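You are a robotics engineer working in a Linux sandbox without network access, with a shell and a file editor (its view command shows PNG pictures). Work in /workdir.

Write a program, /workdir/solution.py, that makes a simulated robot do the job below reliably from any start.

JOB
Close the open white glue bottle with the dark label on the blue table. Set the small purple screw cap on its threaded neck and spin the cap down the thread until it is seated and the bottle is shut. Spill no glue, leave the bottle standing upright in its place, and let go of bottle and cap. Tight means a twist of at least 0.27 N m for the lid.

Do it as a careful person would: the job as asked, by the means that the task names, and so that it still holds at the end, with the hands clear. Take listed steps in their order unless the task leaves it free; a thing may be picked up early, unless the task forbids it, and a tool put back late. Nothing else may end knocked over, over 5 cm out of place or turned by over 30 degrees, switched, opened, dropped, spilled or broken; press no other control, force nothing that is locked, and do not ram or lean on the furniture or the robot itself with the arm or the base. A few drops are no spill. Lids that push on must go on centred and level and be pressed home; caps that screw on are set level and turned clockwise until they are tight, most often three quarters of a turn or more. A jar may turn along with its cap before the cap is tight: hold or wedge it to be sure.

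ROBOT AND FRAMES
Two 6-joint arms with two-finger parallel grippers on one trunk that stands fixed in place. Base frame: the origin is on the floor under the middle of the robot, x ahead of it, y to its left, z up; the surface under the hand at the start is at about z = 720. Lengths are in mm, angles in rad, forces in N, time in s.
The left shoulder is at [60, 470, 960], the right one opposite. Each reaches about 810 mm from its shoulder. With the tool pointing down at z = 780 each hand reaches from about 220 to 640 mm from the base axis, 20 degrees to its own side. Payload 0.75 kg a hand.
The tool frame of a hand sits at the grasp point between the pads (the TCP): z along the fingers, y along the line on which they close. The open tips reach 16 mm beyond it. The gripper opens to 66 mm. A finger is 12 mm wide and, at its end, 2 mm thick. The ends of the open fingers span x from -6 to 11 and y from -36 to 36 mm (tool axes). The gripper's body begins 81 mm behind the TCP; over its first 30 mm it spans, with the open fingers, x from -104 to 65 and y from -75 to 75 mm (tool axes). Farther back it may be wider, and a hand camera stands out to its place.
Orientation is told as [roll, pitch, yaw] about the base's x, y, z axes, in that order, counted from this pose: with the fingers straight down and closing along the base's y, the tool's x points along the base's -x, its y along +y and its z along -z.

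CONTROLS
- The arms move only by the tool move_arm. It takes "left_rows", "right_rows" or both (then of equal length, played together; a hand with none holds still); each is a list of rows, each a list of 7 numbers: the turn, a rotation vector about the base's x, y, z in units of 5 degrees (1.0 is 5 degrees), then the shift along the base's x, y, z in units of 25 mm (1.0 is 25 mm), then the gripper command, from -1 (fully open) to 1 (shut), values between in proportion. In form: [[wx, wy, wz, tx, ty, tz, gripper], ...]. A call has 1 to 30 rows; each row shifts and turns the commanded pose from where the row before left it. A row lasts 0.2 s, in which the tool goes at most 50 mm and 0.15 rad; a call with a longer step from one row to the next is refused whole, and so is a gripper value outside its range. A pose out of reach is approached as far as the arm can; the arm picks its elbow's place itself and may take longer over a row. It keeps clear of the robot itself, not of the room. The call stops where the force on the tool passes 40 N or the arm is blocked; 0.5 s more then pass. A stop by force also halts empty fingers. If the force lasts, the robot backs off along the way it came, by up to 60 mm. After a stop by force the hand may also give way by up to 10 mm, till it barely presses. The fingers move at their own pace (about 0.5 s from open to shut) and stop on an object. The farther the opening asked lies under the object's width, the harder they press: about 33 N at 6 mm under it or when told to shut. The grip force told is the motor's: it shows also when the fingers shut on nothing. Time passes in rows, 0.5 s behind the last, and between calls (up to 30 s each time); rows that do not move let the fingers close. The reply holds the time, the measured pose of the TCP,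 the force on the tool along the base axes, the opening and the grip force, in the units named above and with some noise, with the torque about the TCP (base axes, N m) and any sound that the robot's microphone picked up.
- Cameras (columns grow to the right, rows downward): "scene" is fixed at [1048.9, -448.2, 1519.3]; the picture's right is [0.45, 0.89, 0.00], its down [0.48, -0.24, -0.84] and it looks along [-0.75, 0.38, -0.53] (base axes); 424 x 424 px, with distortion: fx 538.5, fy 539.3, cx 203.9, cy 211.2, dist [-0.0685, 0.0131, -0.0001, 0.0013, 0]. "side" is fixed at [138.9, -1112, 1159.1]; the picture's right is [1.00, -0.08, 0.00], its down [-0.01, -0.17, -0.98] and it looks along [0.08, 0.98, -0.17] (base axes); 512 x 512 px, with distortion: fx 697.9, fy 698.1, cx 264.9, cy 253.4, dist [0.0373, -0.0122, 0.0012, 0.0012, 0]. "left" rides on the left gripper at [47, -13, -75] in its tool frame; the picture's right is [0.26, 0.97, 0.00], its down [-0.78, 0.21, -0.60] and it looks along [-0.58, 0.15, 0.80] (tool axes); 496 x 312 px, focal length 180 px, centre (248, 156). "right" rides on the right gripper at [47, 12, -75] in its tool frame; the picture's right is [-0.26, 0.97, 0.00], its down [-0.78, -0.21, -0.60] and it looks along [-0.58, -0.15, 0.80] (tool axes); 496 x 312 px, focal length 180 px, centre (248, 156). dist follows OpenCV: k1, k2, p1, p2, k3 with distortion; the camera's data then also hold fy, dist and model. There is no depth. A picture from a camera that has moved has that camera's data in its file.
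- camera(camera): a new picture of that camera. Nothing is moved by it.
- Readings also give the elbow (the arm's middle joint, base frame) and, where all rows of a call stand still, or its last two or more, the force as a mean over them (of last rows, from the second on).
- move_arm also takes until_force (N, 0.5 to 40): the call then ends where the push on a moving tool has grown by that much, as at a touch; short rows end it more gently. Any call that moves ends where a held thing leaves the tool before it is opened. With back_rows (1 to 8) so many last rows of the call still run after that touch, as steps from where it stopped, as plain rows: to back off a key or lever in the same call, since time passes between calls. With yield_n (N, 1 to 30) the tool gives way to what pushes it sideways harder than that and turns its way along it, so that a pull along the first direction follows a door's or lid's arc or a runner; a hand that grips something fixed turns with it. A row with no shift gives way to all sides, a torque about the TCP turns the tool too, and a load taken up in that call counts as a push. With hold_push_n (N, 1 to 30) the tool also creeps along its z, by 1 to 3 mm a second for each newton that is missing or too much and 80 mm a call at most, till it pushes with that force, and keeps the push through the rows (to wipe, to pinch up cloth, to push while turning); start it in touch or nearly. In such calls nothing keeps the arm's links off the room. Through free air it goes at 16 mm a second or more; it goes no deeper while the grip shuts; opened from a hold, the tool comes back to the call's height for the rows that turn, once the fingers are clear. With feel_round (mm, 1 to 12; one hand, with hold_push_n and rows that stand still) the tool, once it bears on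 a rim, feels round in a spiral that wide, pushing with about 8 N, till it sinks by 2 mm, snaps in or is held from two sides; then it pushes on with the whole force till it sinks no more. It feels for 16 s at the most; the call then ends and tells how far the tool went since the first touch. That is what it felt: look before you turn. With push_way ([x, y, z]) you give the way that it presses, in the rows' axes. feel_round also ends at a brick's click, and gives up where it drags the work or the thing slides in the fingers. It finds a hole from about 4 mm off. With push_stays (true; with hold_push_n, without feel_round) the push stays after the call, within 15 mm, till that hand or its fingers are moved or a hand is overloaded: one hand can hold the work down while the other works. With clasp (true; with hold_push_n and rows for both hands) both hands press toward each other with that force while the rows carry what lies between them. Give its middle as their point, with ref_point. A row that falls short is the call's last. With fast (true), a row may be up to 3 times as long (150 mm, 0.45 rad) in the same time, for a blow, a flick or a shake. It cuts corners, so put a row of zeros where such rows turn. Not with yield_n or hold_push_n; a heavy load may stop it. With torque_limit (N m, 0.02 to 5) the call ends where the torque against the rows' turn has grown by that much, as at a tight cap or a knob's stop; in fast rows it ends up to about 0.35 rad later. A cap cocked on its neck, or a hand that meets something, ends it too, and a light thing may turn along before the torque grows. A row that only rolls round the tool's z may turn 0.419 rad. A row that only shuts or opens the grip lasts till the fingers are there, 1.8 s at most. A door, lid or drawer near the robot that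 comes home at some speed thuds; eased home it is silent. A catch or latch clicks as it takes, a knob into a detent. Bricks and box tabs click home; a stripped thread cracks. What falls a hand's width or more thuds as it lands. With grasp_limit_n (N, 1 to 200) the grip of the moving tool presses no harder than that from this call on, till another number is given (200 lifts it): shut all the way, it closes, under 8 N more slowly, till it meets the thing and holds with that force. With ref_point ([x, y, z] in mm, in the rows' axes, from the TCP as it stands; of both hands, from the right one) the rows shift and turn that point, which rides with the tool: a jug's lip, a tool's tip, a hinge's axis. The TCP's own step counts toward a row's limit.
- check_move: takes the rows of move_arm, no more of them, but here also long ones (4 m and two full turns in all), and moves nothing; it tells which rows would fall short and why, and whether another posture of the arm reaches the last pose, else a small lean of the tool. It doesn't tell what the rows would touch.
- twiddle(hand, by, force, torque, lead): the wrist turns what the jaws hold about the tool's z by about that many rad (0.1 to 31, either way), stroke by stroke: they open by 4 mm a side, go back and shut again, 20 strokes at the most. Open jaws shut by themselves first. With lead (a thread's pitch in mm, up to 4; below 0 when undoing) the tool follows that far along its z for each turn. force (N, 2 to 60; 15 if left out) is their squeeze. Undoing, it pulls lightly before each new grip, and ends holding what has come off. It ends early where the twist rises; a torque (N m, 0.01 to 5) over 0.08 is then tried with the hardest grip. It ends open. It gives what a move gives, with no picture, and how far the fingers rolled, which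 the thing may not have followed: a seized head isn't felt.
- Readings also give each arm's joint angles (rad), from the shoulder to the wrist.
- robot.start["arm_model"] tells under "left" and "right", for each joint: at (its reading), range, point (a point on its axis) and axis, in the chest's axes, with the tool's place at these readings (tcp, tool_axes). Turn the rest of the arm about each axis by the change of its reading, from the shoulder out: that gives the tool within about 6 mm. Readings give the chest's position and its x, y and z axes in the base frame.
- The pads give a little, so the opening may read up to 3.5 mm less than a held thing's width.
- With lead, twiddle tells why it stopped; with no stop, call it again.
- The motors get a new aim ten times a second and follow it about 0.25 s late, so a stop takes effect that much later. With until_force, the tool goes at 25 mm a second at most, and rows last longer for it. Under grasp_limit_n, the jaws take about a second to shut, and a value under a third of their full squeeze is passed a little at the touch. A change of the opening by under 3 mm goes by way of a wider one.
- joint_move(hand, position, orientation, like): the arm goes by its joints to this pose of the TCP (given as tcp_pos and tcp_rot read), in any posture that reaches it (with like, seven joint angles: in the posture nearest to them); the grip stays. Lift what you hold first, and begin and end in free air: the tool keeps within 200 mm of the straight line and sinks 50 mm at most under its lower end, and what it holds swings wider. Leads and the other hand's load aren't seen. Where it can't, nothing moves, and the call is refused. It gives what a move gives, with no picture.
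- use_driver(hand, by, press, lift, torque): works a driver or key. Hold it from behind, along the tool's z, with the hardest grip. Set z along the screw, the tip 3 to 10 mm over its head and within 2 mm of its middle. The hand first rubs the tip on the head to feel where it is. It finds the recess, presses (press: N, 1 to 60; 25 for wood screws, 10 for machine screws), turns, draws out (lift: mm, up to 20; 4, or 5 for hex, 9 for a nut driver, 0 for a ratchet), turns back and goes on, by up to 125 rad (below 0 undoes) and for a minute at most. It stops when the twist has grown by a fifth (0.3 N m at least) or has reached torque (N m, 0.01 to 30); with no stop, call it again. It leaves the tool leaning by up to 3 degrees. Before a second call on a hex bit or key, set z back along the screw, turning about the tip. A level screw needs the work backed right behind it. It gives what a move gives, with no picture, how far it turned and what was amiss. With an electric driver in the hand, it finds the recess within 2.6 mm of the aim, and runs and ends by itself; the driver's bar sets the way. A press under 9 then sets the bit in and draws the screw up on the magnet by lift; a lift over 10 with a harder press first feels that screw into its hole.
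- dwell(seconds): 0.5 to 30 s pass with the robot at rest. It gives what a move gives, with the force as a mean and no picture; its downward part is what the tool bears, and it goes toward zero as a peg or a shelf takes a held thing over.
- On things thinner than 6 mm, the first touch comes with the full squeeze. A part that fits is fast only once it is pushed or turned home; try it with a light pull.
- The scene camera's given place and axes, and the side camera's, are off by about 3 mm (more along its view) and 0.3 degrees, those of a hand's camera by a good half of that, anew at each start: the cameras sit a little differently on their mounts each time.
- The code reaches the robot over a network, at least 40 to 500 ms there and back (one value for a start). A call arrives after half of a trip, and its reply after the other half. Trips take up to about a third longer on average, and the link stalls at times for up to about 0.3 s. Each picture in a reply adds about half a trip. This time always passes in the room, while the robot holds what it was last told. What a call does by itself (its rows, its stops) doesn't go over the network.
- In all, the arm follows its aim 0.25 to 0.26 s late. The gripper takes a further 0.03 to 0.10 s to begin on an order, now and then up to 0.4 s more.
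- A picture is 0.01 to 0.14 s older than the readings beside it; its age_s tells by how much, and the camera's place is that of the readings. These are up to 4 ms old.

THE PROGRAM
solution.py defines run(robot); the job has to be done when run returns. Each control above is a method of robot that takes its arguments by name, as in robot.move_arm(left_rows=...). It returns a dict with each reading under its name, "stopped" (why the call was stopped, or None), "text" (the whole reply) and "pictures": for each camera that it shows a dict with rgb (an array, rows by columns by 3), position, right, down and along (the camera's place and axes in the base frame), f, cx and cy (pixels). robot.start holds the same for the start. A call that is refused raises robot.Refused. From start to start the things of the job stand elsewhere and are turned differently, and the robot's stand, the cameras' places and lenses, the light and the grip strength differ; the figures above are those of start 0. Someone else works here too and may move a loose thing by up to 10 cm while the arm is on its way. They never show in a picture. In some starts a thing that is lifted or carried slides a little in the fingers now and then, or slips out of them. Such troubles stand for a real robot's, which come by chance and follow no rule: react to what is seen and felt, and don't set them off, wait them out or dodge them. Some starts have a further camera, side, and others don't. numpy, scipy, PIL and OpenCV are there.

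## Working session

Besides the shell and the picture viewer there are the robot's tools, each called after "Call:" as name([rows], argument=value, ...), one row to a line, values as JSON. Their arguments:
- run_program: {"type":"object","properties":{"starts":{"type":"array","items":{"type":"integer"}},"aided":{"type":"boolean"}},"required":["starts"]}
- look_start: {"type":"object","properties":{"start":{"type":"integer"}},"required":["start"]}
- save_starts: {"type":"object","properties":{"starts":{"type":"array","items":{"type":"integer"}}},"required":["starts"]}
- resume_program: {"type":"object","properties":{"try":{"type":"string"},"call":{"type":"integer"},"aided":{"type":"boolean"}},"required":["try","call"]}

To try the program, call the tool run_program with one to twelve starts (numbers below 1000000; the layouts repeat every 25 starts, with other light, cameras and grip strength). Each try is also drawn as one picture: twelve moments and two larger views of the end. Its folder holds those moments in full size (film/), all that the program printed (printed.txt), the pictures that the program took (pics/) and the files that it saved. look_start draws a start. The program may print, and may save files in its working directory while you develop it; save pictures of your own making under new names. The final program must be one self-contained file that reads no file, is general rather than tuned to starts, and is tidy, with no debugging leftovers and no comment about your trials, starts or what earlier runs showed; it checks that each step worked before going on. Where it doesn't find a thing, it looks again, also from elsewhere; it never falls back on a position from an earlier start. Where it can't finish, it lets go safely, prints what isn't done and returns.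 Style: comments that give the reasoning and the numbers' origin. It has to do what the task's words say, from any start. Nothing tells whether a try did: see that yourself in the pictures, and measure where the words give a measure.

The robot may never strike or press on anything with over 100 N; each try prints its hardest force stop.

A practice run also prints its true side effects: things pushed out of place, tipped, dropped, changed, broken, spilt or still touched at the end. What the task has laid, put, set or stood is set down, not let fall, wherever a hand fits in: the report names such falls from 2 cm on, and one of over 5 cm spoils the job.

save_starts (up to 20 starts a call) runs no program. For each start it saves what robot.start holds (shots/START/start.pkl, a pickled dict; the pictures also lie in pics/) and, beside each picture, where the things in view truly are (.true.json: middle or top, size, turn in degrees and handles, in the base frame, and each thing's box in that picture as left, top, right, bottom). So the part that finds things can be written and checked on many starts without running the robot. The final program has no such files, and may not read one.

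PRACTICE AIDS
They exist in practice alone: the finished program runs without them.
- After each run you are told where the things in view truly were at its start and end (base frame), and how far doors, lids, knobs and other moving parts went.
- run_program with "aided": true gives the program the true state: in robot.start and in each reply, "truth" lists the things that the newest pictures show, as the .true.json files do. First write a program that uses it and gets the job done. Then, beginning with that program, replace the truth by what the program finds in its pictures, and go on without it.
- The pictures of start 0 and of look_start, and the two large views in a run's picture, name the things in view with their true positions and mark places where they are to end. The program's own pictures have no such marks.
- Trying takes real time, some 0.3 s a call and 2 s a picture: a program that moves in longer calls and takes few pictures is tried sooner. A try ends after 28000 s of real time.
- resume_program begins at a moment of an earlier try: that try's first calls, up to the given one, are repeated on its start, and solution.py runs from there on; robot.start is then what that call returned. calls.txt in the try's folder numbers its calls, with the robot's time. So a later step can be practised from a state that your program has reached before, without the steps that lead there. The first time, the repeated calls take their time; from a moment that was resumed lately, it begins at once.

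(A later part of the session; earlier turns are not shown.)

```bash
cd /workdir; cat src/p4.py; cat src/tail.py src/dev.py
```

```text
# ---------------------------------------------------------------- planning

# The holding hand comes in almost level and pinches the flat sides 90 mm up, just under the shoulder. Its
# lower camera then clears a cap on the table, and its upper housing stays under the other hand.
HOLD_HEIGHT, HOLD_DIP, HOLD_DEPTH = 90.0, 8 * DEG, 8.0
TOP_GRIP_HEIGHT = 166.0     # the tips, 16 mm lower, end well above the shoulder
CAP_GRIP_HEIGHT = 7.0       # above the cap's middle: the tips end 6 mm above its rim, and so above the table
CARRY_LIFT = 11.0           # an open bottle is carried low: off the table, but not far to fall
OVER_NECK_Z = 948.0         # from here the camera sees the whole mouth past the held cap
CAP_OPENING = 52.0
FINGERS = 2 * len(FINGER_BALLS)
# A quarter turn of the hand about its closing line, between the two leans at which its cameras just clear the table.
TIP_DIPS = (42, 132)


def side_grip(bottle, heading):
    axes = tool_axes(heading, HOLD_DIP)
    return Pose(bottle.p + HOLD_HEIGHT * UP + HOLD_DEPTH * axes[:, 2], axes)


def cap_grip(middle, axes):
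    return Pose(middle - CAP_GRIP_HEIGHT * axes[:, 2], axes)


def both_ways(most, step):
    """Angles from 0 outward, in rad."""
    return np.array(sorted(range(-most, most + 1, step), key=abs)) * DEG


def swollen(balls, by):
    return balls + [0, 0, 0, by]


class Planner:
    """Chooses grips and places. The left hand holds the bottle; the right, which must point straight down
    to turn the cap, only reaches the near middle of the table that way, so the bottle is brought there."""

    def __init__(self, holder, turner, room):
        self.holder, self.turner, self.room = holder, turner, room

    def clear(self, arm, q, avoid=(), between=(), opening=OPEN):
        """Whether a posture is clear of the room, of `avoid`, and but for the fingers of `between`."""
        balls = arm.balls(q, opening)
        to_plate = np.linalg.norm(balls[:, :3] - balls[:, :3].clip(*PLATE), axis=1) - balls[:, 3]
        return (to_plate.min() > 16 and np.min(balls[FINGERS:, 2] - balls[FINGERS:, 3]) > TABLE_Z + 8
                and self.room.gap(balls) > 12
                and all(gap_between(balls, others) > 6 for others in avoid)
                and all(gap_between(balls[FINGERS:], others) > 6 for others in between))

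    def passable(self, arm, start, goals, **obstacles):
        """The joint angles along straight lines through the goals, if all are at ease and clear."""
        if not (arm.at_ease(start) and all(arm.stretch(goal) < WRIST_REACH for goal in goals)
                and self.clear(arm, start, **obstacles)):
            return None
        path = [start] + arm.line(goals, 20, start)
        if np.abs(np.diff(path, axis=0)).max(initial=0) > 0.4 or not all(map(arm.at_ease, path[::-1])):
            return None
        return path if all(self.clear(arm, q, **obstacles) for q in path[::-1]) else None

    def ways_to(self, arm, hand, **obstacles):
        """The ways to come down to a grip from above, each as (posture there, posture above)."""
        for q in arm.postures(hand):
            path = self.passable(arm, q, arm.way_up(hand), **obstacles)
            if path:
                yield q, path[-1]

    # ------------------------------------------------------------ the bottle

    def holds(self, bottle, caps):
        """The ways to a level grip on the bottle's flat sides, the least twisted first."""
        ways = [way for heading in (bottle.yaw, bottle.yaw + np.pi)
                for way in self.ways_to(self.holder, side_grip(bottle, heading), avoid=[swollen(c, -6) for c in caps])]
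        return sorted(ways, key=lambda way: abs(way[0][3]) + abs(way[0][4]))

    def route(self, arm, q, bottle, goal, caps):
        """Standing poses, some 20 mm or 10 degrees apart, by which the bottle held with posture q gets
        to `goal`, straight or round what is in the way. None if there are none."""
        grip, middle = bottle.inverse() @ arm.pose_at(q), bottle.toward(goal, 0.5)
        across = unit(np.cross(goal.p - bottle.p + 1e-3, UP))

        def leeway(pose):
            balls = placed(BOTTLE_BALLS, pose)
            return np.array([self.room.gap(balls), self.room.inset(balls) + 10] + [gap_between(balls, c) for c in caps])

        # It may start or end nearer to something than it should pass.
        needed = np.minimum(15, np.minimum(leeway(bottle), leeway(goal)) - 2)
        for aside in (0, 40, -40, 80, -80, 120, -120):
            stops = [bottle]
            for end in (middle.shifted(aside * across), goal):
                way, start = end.minus(stops[-1]), stops[-1]
                count = int(max(length(way[:3]) / 20, length(way[3:]) / (10 * DEG))) + 1
                stops += [start.toward(end, (k + 1) / count) for k in range(count)]
            hands = [stop.shifted(CARRY_LIFT * UP) @ grip for stop in stops] + [goal @ grip] + arm.way_up(goal @ grip)
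            if all(np.all(leeway(stop) > needed) for stop in stops) and self.passable(arm, q, hands):
                return stops
        return None

    def bottle_spot(self, bottle, q, cap, spots, suits):
        """A standing pose, on the first of these spots that `suits`, to which the level hand can carry the bottle."""
        arm, caps = self.holder, [placed(CAP_BALLS, cap)]
        heading = bearing(arm.pose_at(q).z)
        for spot in spots:
            outward = bearing(spot - arm.shoulder[:2])
            now = wrap(heading - outward)
            for swivel in sorted(both_ways(60, 15), key=lambda angle: abs(angle) + 0.5 * abs(angle - now)):
                goal = upright(spot, bottle.yaw + swivel - now)
                there = arm.solve(side_grip(goal, outward + swivel), q)
                if (self.room.has_spot(placed(BOTTLE_BALLS, goal)) and self.passable(arm, there, [])
                        and suits(goal, there) and self.route(arm, q, bottle, goal, caps)):
                    return goal
        return None

    def round_work(self, bottle, q, spare):
        """What the turning arm must keep off. The other arm gets more room than the bottle does."""
        return [swollen(placed(BOTTLE_BALLS, bottle), spare), swollen(self.holder.balls(q, BOTTLE_THICKNESS), 8 + spare)]

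    def fit_for_work(self, bottle, q, cap, spare=0):
        """Whether the cap can be fetched and turned, with `spare` mm to spare, while the bottle is held here."""
        over = Pose([*bottle.p[:2], OVER_NECK_Z], tool_axes(0, 90 * DEG))
        return (self.turner.stretch(over) < WRIST_REACH - 8 - spare
                and any(self.cap_grips(cap, self.round_work(bottle, q, spare))))

    def work_spot(self, bottle, q, cap):
        """Where to cap the bottle, now held with posture q; None if nowhere."""
        if self.fit_for_work(bottle, q, cap):
            return bottle

        def cost(spot):
            # A short way counts, but so do a turning arm that is well bent and room round the cap.
            return (length(spot - bottle.p[:2]) + 2 * max(length(spot - self.turner.shoulder[:2]) - 500, 0)
                    + 3 * max(135 - length(spot - cap.p[:2]), 0) + 2 * max(self.room.near_edge + 70 - spot[0], 0))

        spots = [spot for spot in np.mgrid[240:520:20, -300:60:20].reshape(2, -1).T
                 if length(spot - self.turner.shoulder[:2]) < 530 and length(spot - cap.p[:2]) > 100]
        return self.bottle_spot(bottle, q, cap, sorted(spots, key=cost),
                                lambda goal, there: self.fit_for_work(goal, there, cap, spare=8))

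    def side_spot(self, bottle, q, cap):
        """Where the bottle can stand out of the way, on the holding hand's side, while the cap is seen to."""
        spots = [spot for spot in np.mgrid[260:580:30, 90:300:30].reshape(2, -1).T if length(spot - cap.p[:2]) > 200]
        return self.bottle_spot(bottle, q, cap, sorted(spots, key=lambda spot: length(spot - bottle.p[:2])),
                                lambda goal, _: self.holds(goal, []))

    def top_move(self, bottle, goal, caps):
        """A way to take the bottle by its top and stand it as `goal`: (arm, grip, posture above), or None."""
        half = wrap(goal.yaw - bottle.yaw) / 2
        for dip, arm, swivel in product((90, 75, 60, 45, 30), (self.holder, self.turner), both_ways(40, 20)):
            heading = bearing(bottle.p - arm.shoulder) - half + swivel
            hand = Pose(bottle.p + TOP_GRIP_HEIGHT * UP, tool_axes(heading, dip * DEG))
            for q, above in self.ways_to(arm, hand, between=[placed(BOTTLE_BALLS, bottle)]):
                if arm.stretch(hand) < WRIST_REACH - 12 and self.route(arm, q, bottle, goal, caps):
                    return arm, hand, above
        return None

    def handy_stand(self, bottle, caps):
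        """How a bottle that the level hand can't take (66 mm across the jaws, say) should be stood first."""
        inward = unit(np.array([400.0, 80.0]) - bottle.p[:2] + 1e-3)      # mid table, on the holding hand's side
        for shift, way in [(0, 0)] + list(product((50, 100, 150), both_ways(120, 60))):
            spot = bottle.p[:2] + shift * turn(way * UP)[:2, :2] @ inward
            outward = bearing(spot - self.holder.shoulder[:2])
            turns = {swivel: wrap(outward + swivel * DEG - bottle.yaw, np.pi) for swivel in range(-60, 41, 10)}
            for swivel in sorted(turns, key=lambda s: abs(turns[s]) / DEG + s * s / 60):
                # It must still do if the turn comes out 8 degrees off.
                goal, *others = (upright(spot, bottle.yaw + turns[swivel] + off * DEG) for off in (0, -8, 8))
                if all(self.holds(pose, caps) for pose in [goal] + others) and self.top_move(bottle, goal, caps):
                    return goal
        return None

    # ------------------------------------------------------------ the cap

    def cap_grips(self, cap, avoid=()):
        """The right hand's ways to take the standing cap: (grip, posture above). It leans as little as will do."""
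        arm = self.turner
        for dip, swivel in product((90, 82, 74, 66), both_ways(140, 20)):
            hand = cap_grip(cap.p, tool_axes(bearing(cap.p - arm.shoulder) + swivel, dip * DEG))
            if arm.stretch(hand) < WRIST_REACH - 8:
                for _, above in self.ways_to(arm, hand, avoid=avoid, opening=CAP_OPENING):
                    yield hand, above

    def cap_moves(self, cap, avoid, grips):
        """Ways to take the cap and set it down in the right hand's easy reach: (arm, grip, posture above, poses
        of the hand to the end). `grips` are the heading, the dip and the dip at the end to choose from."""
        spots = [upright(spot, 0, CAP_HALF) for spot in np.mgrid[260:520:40, -260:40:40].reshape(2, -1).T
                 if 350 < length(spot - self.turner.shoulder[:2]) < 550]
        spots = [spot.p for spot in spots if self.room.has_spot(swollen(placed(CAP_BALLS, spot), 45))
                 and all(gap_between(placed(CAP_BALLS, spot), others) > 60 for others in avoid)]
        spots.sort(key=lambda spot: length(spot - cap.p))
        obstacles = dict(avoid=avoid, opening=CAP_OPENING)
        for (heading, dip, end_dip), arm in product(grips, (self.turner, self.holder)):
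            hand = cap_grip(cap.p, tool_axes(heading, dip * DEG))
            for q, above in self.ways_to(arm, hand, **obstacles):
                for spot, swivel in product(spots, both_ways(120, 30)):
                    end = cap_grip(spot, tool_axes(heading + swivel, end_dip * DEG))
                    poses = [hand.shifted(35 * UP), end.shifted(35 * UP), end]
                    if (any(self.ways_to(arm, end, **obstacles))
                            and self.passable(arm, q, poses + arm.way_up(end), **obstacles)):
                        yield arm, hand, above, poses

    def cap_tips(self, cap, avoid):
        """Ways to tip the cap by a quarter turn: from its top onto its side, or from its side onto its rim."""
        flat, back = TIP_DIPS
        if lies(cap):
            grips = [(bearing(-cap.z), flat, back), (bearing(cap.z), back, flat)]
        else:
            grips = [(heading, *dips) for heading in both_ways(180, 30) for dips in ((flat, back), (back, flat))]
        return self.cap_moves(cap, avoid, grips)

    def cap_step(self, cap, bottle):
        """One move toward a cap that stands on its rim where the right hand can take it, or None."""
        avoid = [swollen(placed(BOTTLE_BALLS, bottle), 10)]
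        headings = bearing(cap.z) + np.array([0, 2, 1, 3]) * np.pi / 2 if lies(cap) else both_ways(180, 30)
        shifts = self.cap_moves(cap, avoid, [(heading, dip, dip) for dip in (90, 70, 110, 45) for heading in headings])
        for move in shifts if stands(cap) else chain(self.cap_tips(cap, avoid), shifts):
            _, hand, _, poses = move
            after = poses[-1] @ hand.inverse() @ cap
            if any(self.cap_grips(after) if stands(after) else self.cap_tips(after, avoid)):
                return move
        return None

import sys,time; sys.path.insert(0,'/workdir/src')
from dev import devrun
ROBOT=None; T0=time.time()
def note(*a,arm=None,**k):
    o=''
    for n,name,h in(('bottle','glue bottle',86.5),('cap','lid',0)):
        if n in k:
            P=k[n];t=ROBOT.truth(name)
            if P is None:o+=' %s None'%n+(' true %s'%t['centre'] if t else '');continue
            c=P@[0,0,h];o+=' %s %s y%.0f t%.1f'%(n,c,P.yaw/DEG,P.tilt/DEG)
            if t:o+=' ERR %s'%(c-t['centre'])+(' y%.0f'%wrap(P.yaw/DEG-t['yaw'],180) if h else '')+' tt%d'%t['tilt']
    s=' '.join('%.2f'%x if isinstance(x,float) else str(x) for x in a)+o
    if arm: ROBOT.show(arm,s+' |')
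    else: print('#%d %.0fs'%(len(ROBOT.log)-1,time.time()-T0),s)
def main(robot):
    global ROBOT; ROBOT=robot
    Job(robot).do()
def run(robot): devrun(main,robot)
import sys,pickle,traceback
import numpy as np
class Logged:
    def __init__(s,robot):
        s._r=robot; s.start=robot.start; s.Refused=robot.Refused; s.log=[('start',{},robot.start)]
    def __getattr__(s,n):
        def f(**k):
            r=getattr(s._r,n)(**k); s.log.append((n,k,r))
            if r['stopped']: print('   #%d STOPPED'%(len(s.log)-1),n,r['stopped'])
            ex={a:b for a,b in r.items() if not a.startswith(('left_','right_','chest')) and 'joints allow' not in a and a not in('t','text','stopped','truth','pictures','taken')}
            if ex: print('   #%d'%(len(s.log)-1),n,ex)
            s.events(r)
            return r
        return f
    def events(s,r):
        seen=s.__dict__.setdefault('seen',{})
        for t in r.get('truth',[]):
            if t['name'] not in('lid','glue bottle'): continue
            c=np.array(t['centre'],float); old=seen.get(t['name'])
            held=any(r.get(a+'_finger_force',0)>4 and r[a+'_gripper_width']>15 and np.linalg.norm(c-r[a+'_tcp_pos'])<110 for a in('left','right'))
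            if old is not None and not held and (np.linalg.norm(c-old[0])>6 or abs(t['tilt']-old[1])>8): print('   #%d EVENT'%(len(s.log)-1),t['name'],old[0],'->',c,'y',t['yaw'],'t',t['tilt'],'at t=',r.get('t'))
            seen[t['name']]=(c,t['tilt'])
    def truth(s,name):
        for n,k,r in s.log[::-1]:
            for t in r.get('truth',[]):
                if t['name']==name: return t
    def show(s,arm,tag=''):
        P=arm.pose()
        print('#%d'%(len(s.log)-1),tag,P.p,'z',np.degrees(P.z[:2]),'F','%.0f %.0f %.0f'%tuple(arm.reading('contact_force')),'Tz',arm.reading('torque')[2],'w',arm.reading('gripper_width'),arm.reading('finger_force'),*['<%d %d %d y%d t%d>'%(*t['centre'],t['yaw'],t['tilt']) for t in (s.truth('lid'),s.truth('glue bottle')) if t])
def devrun(main,robot):
    robot=Logged(robot); old=sys.stdout; sys.stdout=open('out.txt','w')
    np.set_printoptions(precision=1,suppress=True,linewidth=200)
    try: main(robot)
    except Exception: traceback.print_exc(file=sys.stdout); traceback.print_exc(file=old)
    finally: pickle.dump(robot.log,open('log.pkl','wb')); sys.stdout.flush(); sys.stdout=old
```

```bash
cd /workdir; cat src/p5.py
```

```text
# ---------------------------------------------------------------- the job

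# Where each hand looks from at first (x, y to its own side, z, heading inward, dip): high over all that
# stands on the table, and turned and tipped enough to tell the joints' errors from the camera's.
SURVEY = [(300, 260, 1070, 0, 90), (420, 250, 1040, 120, 90), (470, 120, 1070, 35, 62),
          (320, 110, 1030, -20, 90), (300, 240, 1060, 50, 80)]
PARK = (300, 240, 1060)
PITCH = 4.0             # mm for each turn of the thread
LEAST_TURN = 3.6        # rad; the thread takes three quarters of a turn, and a cap that binds much sooner is cocked
TIGHT = 0.42            # N m: the 0.27 asked for, and room for the reading's noise and friction


class Job:
    def __init__(self, robot):
        self.link = Link(robot)
        self.arms = {side: Arm(self.link, side) for side in ("left", "right")}
        self.holder, self.turner = self.arms.values()
        self.fixed = {}             # the fixed cameras' true poses
        self.plan = None
        self.bottle = self.cap = None
        self.home = None            # where the bottle belongs
        self.taken_from = None      # where the holding hand took it
        self.on_neck = self.tight = False

    # ------------------------------------------------------------ looking

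    def high_pose(self, arm, x, y, z, heading, dip):
        side = np.sign(arm.shoulder[1])
        return Pose([x, side * y, z], tool_axes(-side * heading * DEG, dip * DEG))

    def fixed_views(self):
        views = [self.link.view(name) for name in self.link.start["pictures"] if name not in self.arms]
        for view in views:
            view.pose = self.fixed.get(view.name, view.told)
        return views

    def sweep(self, arms, stations=SURVEY):
        views = []
        for arm in arms:
            for station in stations:
                self.travel(arm, arm.postures(self.high_pose(arm, *station))[0])
                views.append(arm.look())
        return self.fixed_views() + views

    def survey(self):
        """Learns the arms' errors from the table's pattern, and finds the bottle, the cap and what is in the way."""
        for arm in self.arms.values():
            arm.go(self.high_pose(arm, *SURVEY[0]))
        views = self.sweep(self.arms.values())
        known = [view for view in views if view.name not in self.arms]
        for view in known:
            view.flatten()
        for view in 2 * views:
            if view not in known and align_roughly(view, *mosaic(known)):
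                known.append(view)
        for reach, scatter in ((8, 5), (4, 2), (3, 1)):
            counts = calibrate(known, self.arms, reach, scatter)
        note("calibrated", len(known), counts, *[np.r_[a.errors[:6] / DEG, a.errors[6:12]] for a in self.arms.values()])
        for view in views:
            if view.name in self.arms:
                view.pose = self.arms[view.name].camera_at(view.q)
            else:
                self.fixed[view.name] = view.pose
        self.bottle, self.cap = find_bottle(views), find_cap(views)
        if not (self.bottle and self.cap):
            raise GiveUp("the bottle or the cap is nowhere to be seen")
        self.home = self.bottle = upright(self.bottle.p, self.bottle.yaw)
        note("found", bottle=self.bottle, cap=self.cap)
        self.plan = Planner(self.holder, self.turner, Room(views, self.bottle, self.cap))

    def watch(self, arm, target):
        """Parks a free hand on its own side so that its camera, which looks out 25 degrees over the tips, sees a place."""
        way = target - self.high_pose(arm, *PARK, 0, 90).p
        dip = np.clip(np.arctan2(75 - way[2], length(way[:2]) + 47) + 22 * DEG, 55 * DEG, 90 * DEG)
        pose = Pose(target - way, tool_axes(np.arctan2(way[1], way[0]), dip))
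        if arm.miss(pose) > 15:
            self.travel(arm, arm.postures(pose)[0])

    def views_from(self, *arms):
        return self.fixed_views() + [arm.look() for arm in arms]

    def other(self, arm):
        return self.turner if arm is self.holder else self.holder

    def bottle_stayed(self, *arms):
        """Looks whether the bottle still stands where it was seen, and refines that."""
        pose, _ = confirm_bottle(self.views_from(*arms), self.bottle, np.r_[4, 4, STANDING[2:5], 3 * DEG])
        note("stayed?", bottle=pose)
        if not pose or length((pose.p - self.bottle.p)[:2]) > 6 or abs(wrap(pose.yaw - self.bottle.yaw)) > 8 * DEG:
            return False
        self.bottle = upright(pose.p, pose.yaw)
        return True

    def seek_bottle(self):
        """Finds the bottle anew, with both hands free."""
        for arm in self.arms.values():
            self.watch(arm, self.bottle.p)
        pose = find_bottle(self.views_from(*self.arms.values())) or find_bottle(self.sweep(self.arms.values()))
        note("sought", bottle=pose)
        if not pose:
            raise GiveUp("no standing bottle is to be seen")
        self.bottle = upright(pose.p, self.bottle.yaw + wrap(pose.yaw - self.bottle.yaw, np.pi))

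    def seek_cap(self):
        self.watch(self.turner, self.cap.p * [1, 1, 0] + TABLE_Z * UP)
        cap = find_cap(self.views_from(self.turner)) or find_cap(self.sweep([self.turner]))
        note("sought", cap=cap)
        if not cap:
            raise GiveUp("the cap is nowhere to be seen")
        self.cap = cap

    # ------------------------------------------------------------ moving about

    def travel(self, arm, goal):
        """Goes from one high posture to another."""
        for _ in range(3):
            try:
                if not arm.swing(goal):
                    return
            except self.link.robot.Refused as why:
                note("refused", why)
                start = arm.joints()
                if not arm.follow(np.linspace(start, goal, int(np.abs(goal - start).max() / 0.08) + 2)[1:]):
                    return
        raise GiveUp(f"the {arm.side} arm is held up on its way")

    def pinch(self, arm, width, force=200):
        """Shuts gently first, so that the thing is centred and not knocked, then firmly."""
        arm.grip(0, 7)
        arm.grip(0, force)
        return arm.holds(width)

    # ------------------------------------------------------------ the bottle

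    def carry(self, arm, goal, width):
        """Carries the held bottle to a standing pose and sets it down. Tells whether it stayed in the fingers."""
        route = self.plan.route(arm, arm.joints(), self.bottle, goal, None if self.on_neck else self.cap)
        if not route:
            raise GiveUp("there is no free way for the bottle")
        *way, end = route[0]
        grasp = self.bottle.inverse() @ arm.pose()
        for _ in range(3):
            if arm.pose().p[2] < way[0].p[2] - 4:
                arm.go(way[0], step=4)
                note("lifted", arm=arm)
        if arm.holds(width):
            arm.go(*way[1:], step=9)
        note("carried", arm=arm)
        if arm.holds(width):
            arm.go(end.shifted(4 * UP), step=3)
            for _ in range(3):
                if arm.pose().p[2] > end.p[2] + 1:
                    arm.go(end, step=3)
        pose = arm.pose() @ grasp.inverse()
        self.bottle = upright(pose.p, pose.yaw)
        note("set down", arm=arm, bottle=self.bottle)
        return arm.holds(width)

    def move_by_top(self, goal):
        """Takes the bottle by its neck, or its tight cap, and stands it as `goal`. Tells whether it was touched."""
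        way = self.plan.neck_move(self.bottle, goal, None if self.on_neck else self.cap)
        if not way:
            raise GiveUp("neither hand can turn the bottle where it stands")
        arm, hand, above = way
        self.watch(self.other(arm), self.bottle.p)
        self.travel(arm, above)
        arm.grip(OPEN)
        arm.go(hand.shifted(-45 * hand.z))
        touched = False
        if self.bottle_stayed(*self.arms.values()):
            hand = Pose(self.bottle.p + NECK_GRIP_HEIGHT * UP, hand.R)
            arm.go(hand, step=10)
            arm.settle(hand)
            note("at top", arm=arm)
            touched = self.bottle_stayed(*self.arms.values())
            width = CAP_WIDTH if self.on_neck else NECK_WIDTH
            if touched and self.pinch(arm, width):
                note("pinched", arm=arm)
                self.carry(arm, goal, width)
            self.let_go(arm)
            arm.go(arm.pose().shifted(-45 * arm.pose().z), step=12)
        arm.go(arm.raised(arm.pose(), TRAVEL_Z - 30))
        self.seek_bottle()
        return touched

    def let_go(self, arm, opening=OPEN):
        """Opens a little first, so that a leaning bottle is still guided while it rights itself."""
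        if arm.opening == 0:
            arm.grip(min(arm.reading("gripper_width") + 6, OPEN))
        arm.grip(opening)

    def leave_bottle(self):
        arm = self.holder
        self.let_go(arm)
        hand = arm.pose()
        arm.go(hand.shifted(max(TABLE_Z + 200 - hand.p[2], 0) * UP), arm.raised(hand, TRAVEL_Z), step=14)

    def take_bottle(self):
        """Ends with the bottle standing in the level left hand."""
        arm = self.holder
        for _ in range(7):
            ways = (way for way in self.plan.holds(self.bottle, self.cap)
                    if self.on_neck or self.plan.work_spot(self.bottle, way[0], self.cap))
            q, above = next(ways, (None, None))
            before = self.bottle
            if q is None:
                goal = self.plan.handy_stand(self.bottle, self.cap)
                if not goal:
                    raise GiveUp("the bottle stands where no hand can hold it")
                note("turn by top", bottle=goal)
                if self.move_by_top(goal):
                    continue
            else:
                note("hold", q / DEG)
                grasp = self.bottle.inverse() @ arm.pose_at(q)
                self.watch(self.turner, self.bottle.p)
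                self.travel(arm, above)
                for height in (125, 0, None):
                    if not self.bottle_stayed(self.turner):
                        break
                    hand = (self.bottle @ grasp).shifted((height or 0) * UP)
                    if height is not None:
                        arm.go(hand, step=15)
                        note("down", arm.miss(hand), arm=arm)
                    elif arm.settle(hand, 2) < 5 and self.pinch(arm, BOTTLE_THICKNESS):
                        note("held", arm.miss(hand), arm=arm)
                        return
                self.leave_bottle()
                self.seek_bottle()
            if length(self.bottle.p - before.p) > 6:
                self.home = self.bottle     # someone else has given it a new place
        raise GiveUp("the bottle could not be taken")

    def bring_to_work(self):
        """Ends with the bottle standing, held, where the right hand can fetch the cap and turn it."""
        arm = self.holder
        for _ in range(5):
            if not arm.holds(BOTTLE_THICKNESS):
                self.take_bottle()
                self.taken_from = self.taken_from or self.bottle
            spot = self.plan.work_spot(self.bottle, arm.joints(), self.cap)
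            if not spot:
                raise GiveUp("there is no place where both hands can work")
            note("work spot", bottle=spot[0])
            if not spot[1]:
                return
            if self.carry(arm, spot[0], BOTTLE_THICKNESS):
                # Let it stand by itself for a moment: then it is upright, and its neck at a known height.
                arm.grip(BOTTLE_THICKNESS + 6)
                note("eased", arm=arm)
                if self.pinch(arm, BOTTLE_THICKNESS):
                    note("regripped", arm=arm)
                    return
            self.leave_bottle()
            self.seek_bottle()
        raise GiveUp("the bottle keeps slipping")

    def put_back(self):
        if length(self.bottle.p - self.taken_from.p) > 8:
            self.carry(self.holder, self.taken_from, BOTTLE_THICKNESS)
        self.leave_bottle()
        self.seek_bottle()
        for _ in range(3):
            if length(self.bottle.p - self.home.p) < 12 and abs(wrap(self.bottle.yaw - self.home.yaw)) < 12 * DEG:
                return
            self.move_by_top(self.home)

    # ------------------------------------------------------------ the cap

    def fetch_cap(self):
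        """Ends with the cap lifted in the right hand. Gives its pose in the hand, or None if that failed."""
        arm = self.turner
        avoid = [placed(BOTTLE_BALLS, self.bottle),
                 self.holder.balls(self.holder.joints(), BOTTLE_THICKNESS) + [0, 0, 0, 8]]
        hand, above = next(self.plan.cap_grasps(self.cap, avoid), (None, None))
        if not hand:
            raise GiveUp("the cap lies where the hand can't get at it")
        self.travel(arm, above)
        arm.grip(CAP_OPENING)
        held = None
        for height in (CAP_HOVER, 0, None):
            cap, _ = confirm_cap([arm.look()], self.cap)
            note("cap look", cap=cap)
            if not cap or length(cap.p - self.cap.p) > 8:
                break
            self.cap = upright(cap.p, 0, CAP_HALF)
            hand = Pose(self.cap.p + CAP_GRIP_HEIGHT * UP, hand.R)
            if height is not None:
                arm.go(hand.shifted(height * UP), step=20 if height else 10)
            elif arm.settle(hand, 2) < 4 and self.pinch(arm, CAP_WIDTH):
                cap, _ = confirm_cap([arm.look()], self.cap, reaches=(4, 2, 1.5))
                held = cap and arm.pose().inverse() @ upright(cap.p, 0, CAP_HALF)
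                note("cap gripped", held and held.p, cap=cap, arm=arm)
        if not held:
            arm.grip(CAP_OPENING)
        if arm.pose().p[2] < hand.p[2] + CAP_HOVER - 10:
            arm.go(hand.shifted(CAP_HOVER * UP), step=12)
        arm.go(arm.pose_at(above), step=18)
        return held if arm.holds(CAP_WIDTH) else None

    def see_neck(self, view):
        """The place of the bottle's foot, as its mouth and outline show it to the hand above."""
        pose, _ = confirm_bottle([view], self.bottle, np.array([6, 6, 0.3, 0.7 * DEG, 0.7 * DEG, 4 * DEG]))
        note("body", bottle=pose)
        mouth, shares = fit_shape([view], [(MOUTH, mouth_edge)], pose or self.bottle,
                                  np.array([3, 3, 0.1, 1e-4, 1e-4, 1e-4]), (4, 2.5, 1.5) if pose else (8, 5, 3, 1.5))
        note("mouth", shares, bottle=mouth)
        return mouth if shares[0] > 0.5 else pose

    def set_cap_on(self, held):
        """Lowers the held cap over the neck till it rests on the thread. Tells whether it does."""
        arm = self.turner
        yaw = (arm.pose() @ held).yaw

        def hand_for(place, height):
            return upright(place, yaw, height) @ held.inverse()

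        def height():
            return (arm.pose() @ held).p[2] - TABLE_Z

        on_rim = NECK_TOP + CAP_HALF
        for _ in range(4):
            arm.go(hand_for(self.bottle.p, OVER_NECK_Z - CAP_GRIP_HEIGHT - TABLE_Z), step=18)
            if not arm.holds(CAP_WIDTH):
                return False
            view = arm.look()
            cap, _ = confirm_cap([view], arm.pose() @ held, np.array([2, 2, 1, 1 * DEG, 1 * DEG, 1 * DEG]))
            note("in hand", cap and (arm.pose().inverse() @ cap).minus(held), cap=arm.pose() @ held)
            neck = self.see_neck(view)
            if not neck:
                continue
            top = neck @ (NECK_TOP * UP)
            self.bottle = upright(neck @ (HOLD_HEIGHT * UP), neck.yaw)
            arm.go(hand_for(top, on_rim + 12), step=10)
            arm.go(hand_for(top, on_rim + 7), step=5)
            arm.go(hand_for(top, on_rim + 3), step=5)
            note("above", (arm.pose() @ held).p - top, arm=arm)
            arm.go(hand_for(top, on_rim - 6), step=3, touching=True)
            note("enter", (arm.pose() @ held).p - top, arm=arm)
            if height() > on_rim - 3:
                arm.play([arm.row()] * 4, hold_push_n=4, feel_round=6)
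                arm.aim = arm.joints()
            else:
                arm.go(hand_for(top, CAP_ON_THREAD - 1), step=4, touching=True)
            note("on", height(), arm=arm)
            if height() < CAP_ON_THREAD + 8:
                return True
            arm.go(arm.pose().shifted(25 * UP), step=8)
        return False

    def twist(self, count=1):
        """The torque against clockwise turning."""
        readings = [self.turner.reading("torque")[2]]
        for _ in range(count - 1):
            self.link.call("dwell", seconds=0.5)
            readings.append(self.turner.reading("torque")[2])
        return np.mean(readings)

    def screw(self):
        arm = self.turner
        turned = 0.0
        for _ in range(4):
            arm.grip(CAP_OPENING)
            self.cap = upright(self.bottle.p, 0, CAP_ON_THREAD - PITCH * min(turned, 4.7) / (2 * np.pi))
            outward = np.arctan2(*(self.cap.p - arm.shoulder)[1::-1])
            hand = Pose(self.cap.p + 4 * UP, tool_axes(outward + 2.75, 90 * DEG))
            arm.go(arm.pose().shifted(40 * UP), step=12, touching=True)
            self.travel(arm, arm.postures(hand.shifted(45 * UP))[0])
            arm.go(hand.shifted(12 * UP), step=10)
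            cap, _ = confirm_cap([arm.look()], self.cap, reaches=(5, 3, 1.5))
            note("wound", cap=cap, arm=arm)
            if not cap:
                raise GiveUp("the cap is not on the neck")
            hand = Pose([*cap.p[:2], hand.p[2]], hand.R)
            arm.go(hand.shifted(5 * UP), step=5)
            arm.go(hand, step=5)
            note("at cap", hand.minus(arm.pose())[:3], arm=arm)
            if not self.pinch(arm, CAP_WIDTH, 26):
                continue
            note("gripped", arm=arm)
            q, stroke, hand = arm.joints(), 0.0, arm.pose()
            arm.go(hand.shifted(-3 * UP), touching=True)
            lead = arm.aim - q
            note("pressed", arm=arm)
            while q[5] < 2.75:
                stroke += 0.8 if turned + stroke < 3.9 else 0.15
                aims = []
                for angle in np.linspace(q[5] * 0 + stroke - (0.8 if turned + stroke < 4.01 else 0.15), stroke, 7)[1:]:
                    q = arm.solve(hand.turned(-angle * UP).shifted(-PITCH * angle / (2 * np.pi) * UP), q)
                    aims.append(q + lead)
                arm.command(aims)
                note("turn %.2f" % stroke, arm=arm)
                if self.twist() > 0.25:
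                    twist = self.twist(3)
                    note("twist", twist)
                    if twist > TIGHT:
                        self.tight = True
                        break
            turned += stroke
            if self.tight:
                break
        arm.grip(CAP_OPENING)
        note("released", arm=arm)
        arm.go(arm.pose().shifted(45 * UP), arm.raised(arm.pose(), TRAVEL_Z), step=15)
        self.watch(arm, self.bottle.p)

    def do(self):
        self.survey()
        for _ in range(6):
            self.bring_to_work()
            held = self.fetch_cap()
            if held and self.set_cap_on(held):
                break
            self.seek_cap()
        else:
            raise GiveUp("the cap could not be set on the neck")
        self.on_neck = True
        self.screw()
        self.put_back()
```

```bash
cd /workdir; cat last.sh; cat dv.py; ls runs | tail -5
```

```text
#!/bin/bash
n=$(ls /workdir/runs | tail -1 | cut -d_ -f1)
for d in /workdir/runs/${n}_*; do echo "== $d"; cat $d/out.txt | cut -c1-${1:-260}; done
import pickle, json, numpy as np, glob, os, cv2
def load(i):
    s=pickle.load(open(f'/workdir/shots/{i}/start.pkl','rb'))
    th={}
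    for f in glob.glob(f'/workdir/shots/{i}/pics/*.true.json'):
        for t in json.load(open(f))['things']: th[t['name']]=t
    return s,th
def proj(p,X):
    X=np.atleast_2d(np.array(X,float))
    R=np.array([p['right'],p['down'],p['along']],float)
    c=(X-np.array(p['position']))@R.T
    x,y=c[:,0]/c[:,2],c[:,1]/c[:,2]
    if 'dist' in p:
        k1,k2,p1,p2,k3=p['dist']; r=x*x+y*y; g=1+k1*r+k2*r*r+k3*r**3
        x,y=x*g+2*p1*x*y+p2*(r+2*x*x), y*g+p1*(r+2*y*y)+2*p2*x*y
    return np.c_[p['f']*x+p['cx'],p.get('fy',p['f'])*y+p['cy']]
def crop(img,c,h,k):
    M=np.array([[k,0,-(c[0]-h)*k],[0,k,-(c[1]-h)*k]],float)
    return cv2.warpAffine(img,M,(int(2*h*k),int(2*h*k)),flags=cv2.INTER_CUBIC)
def mont(ims,n,path):
    h=max(i.shape[0] for i in ims);w=max(i.shape[1] for i in ims)
    ims=[cv2.copyMakeBorder(i,0,h-i.shape[0],0,w-i.shape[1],cv2.BORDER_CONSTANT) for i in ims]
    while len(ims)%n: ims.append(ims[0]*0)
    cv2.imwrite(path,np.vstack([np.hstack(ims[r:r+n]) for r in range(0,len(ims),n)])[:,:,::-1])
014_start18
014_start6
014_start7
014_start8
014_start9
```

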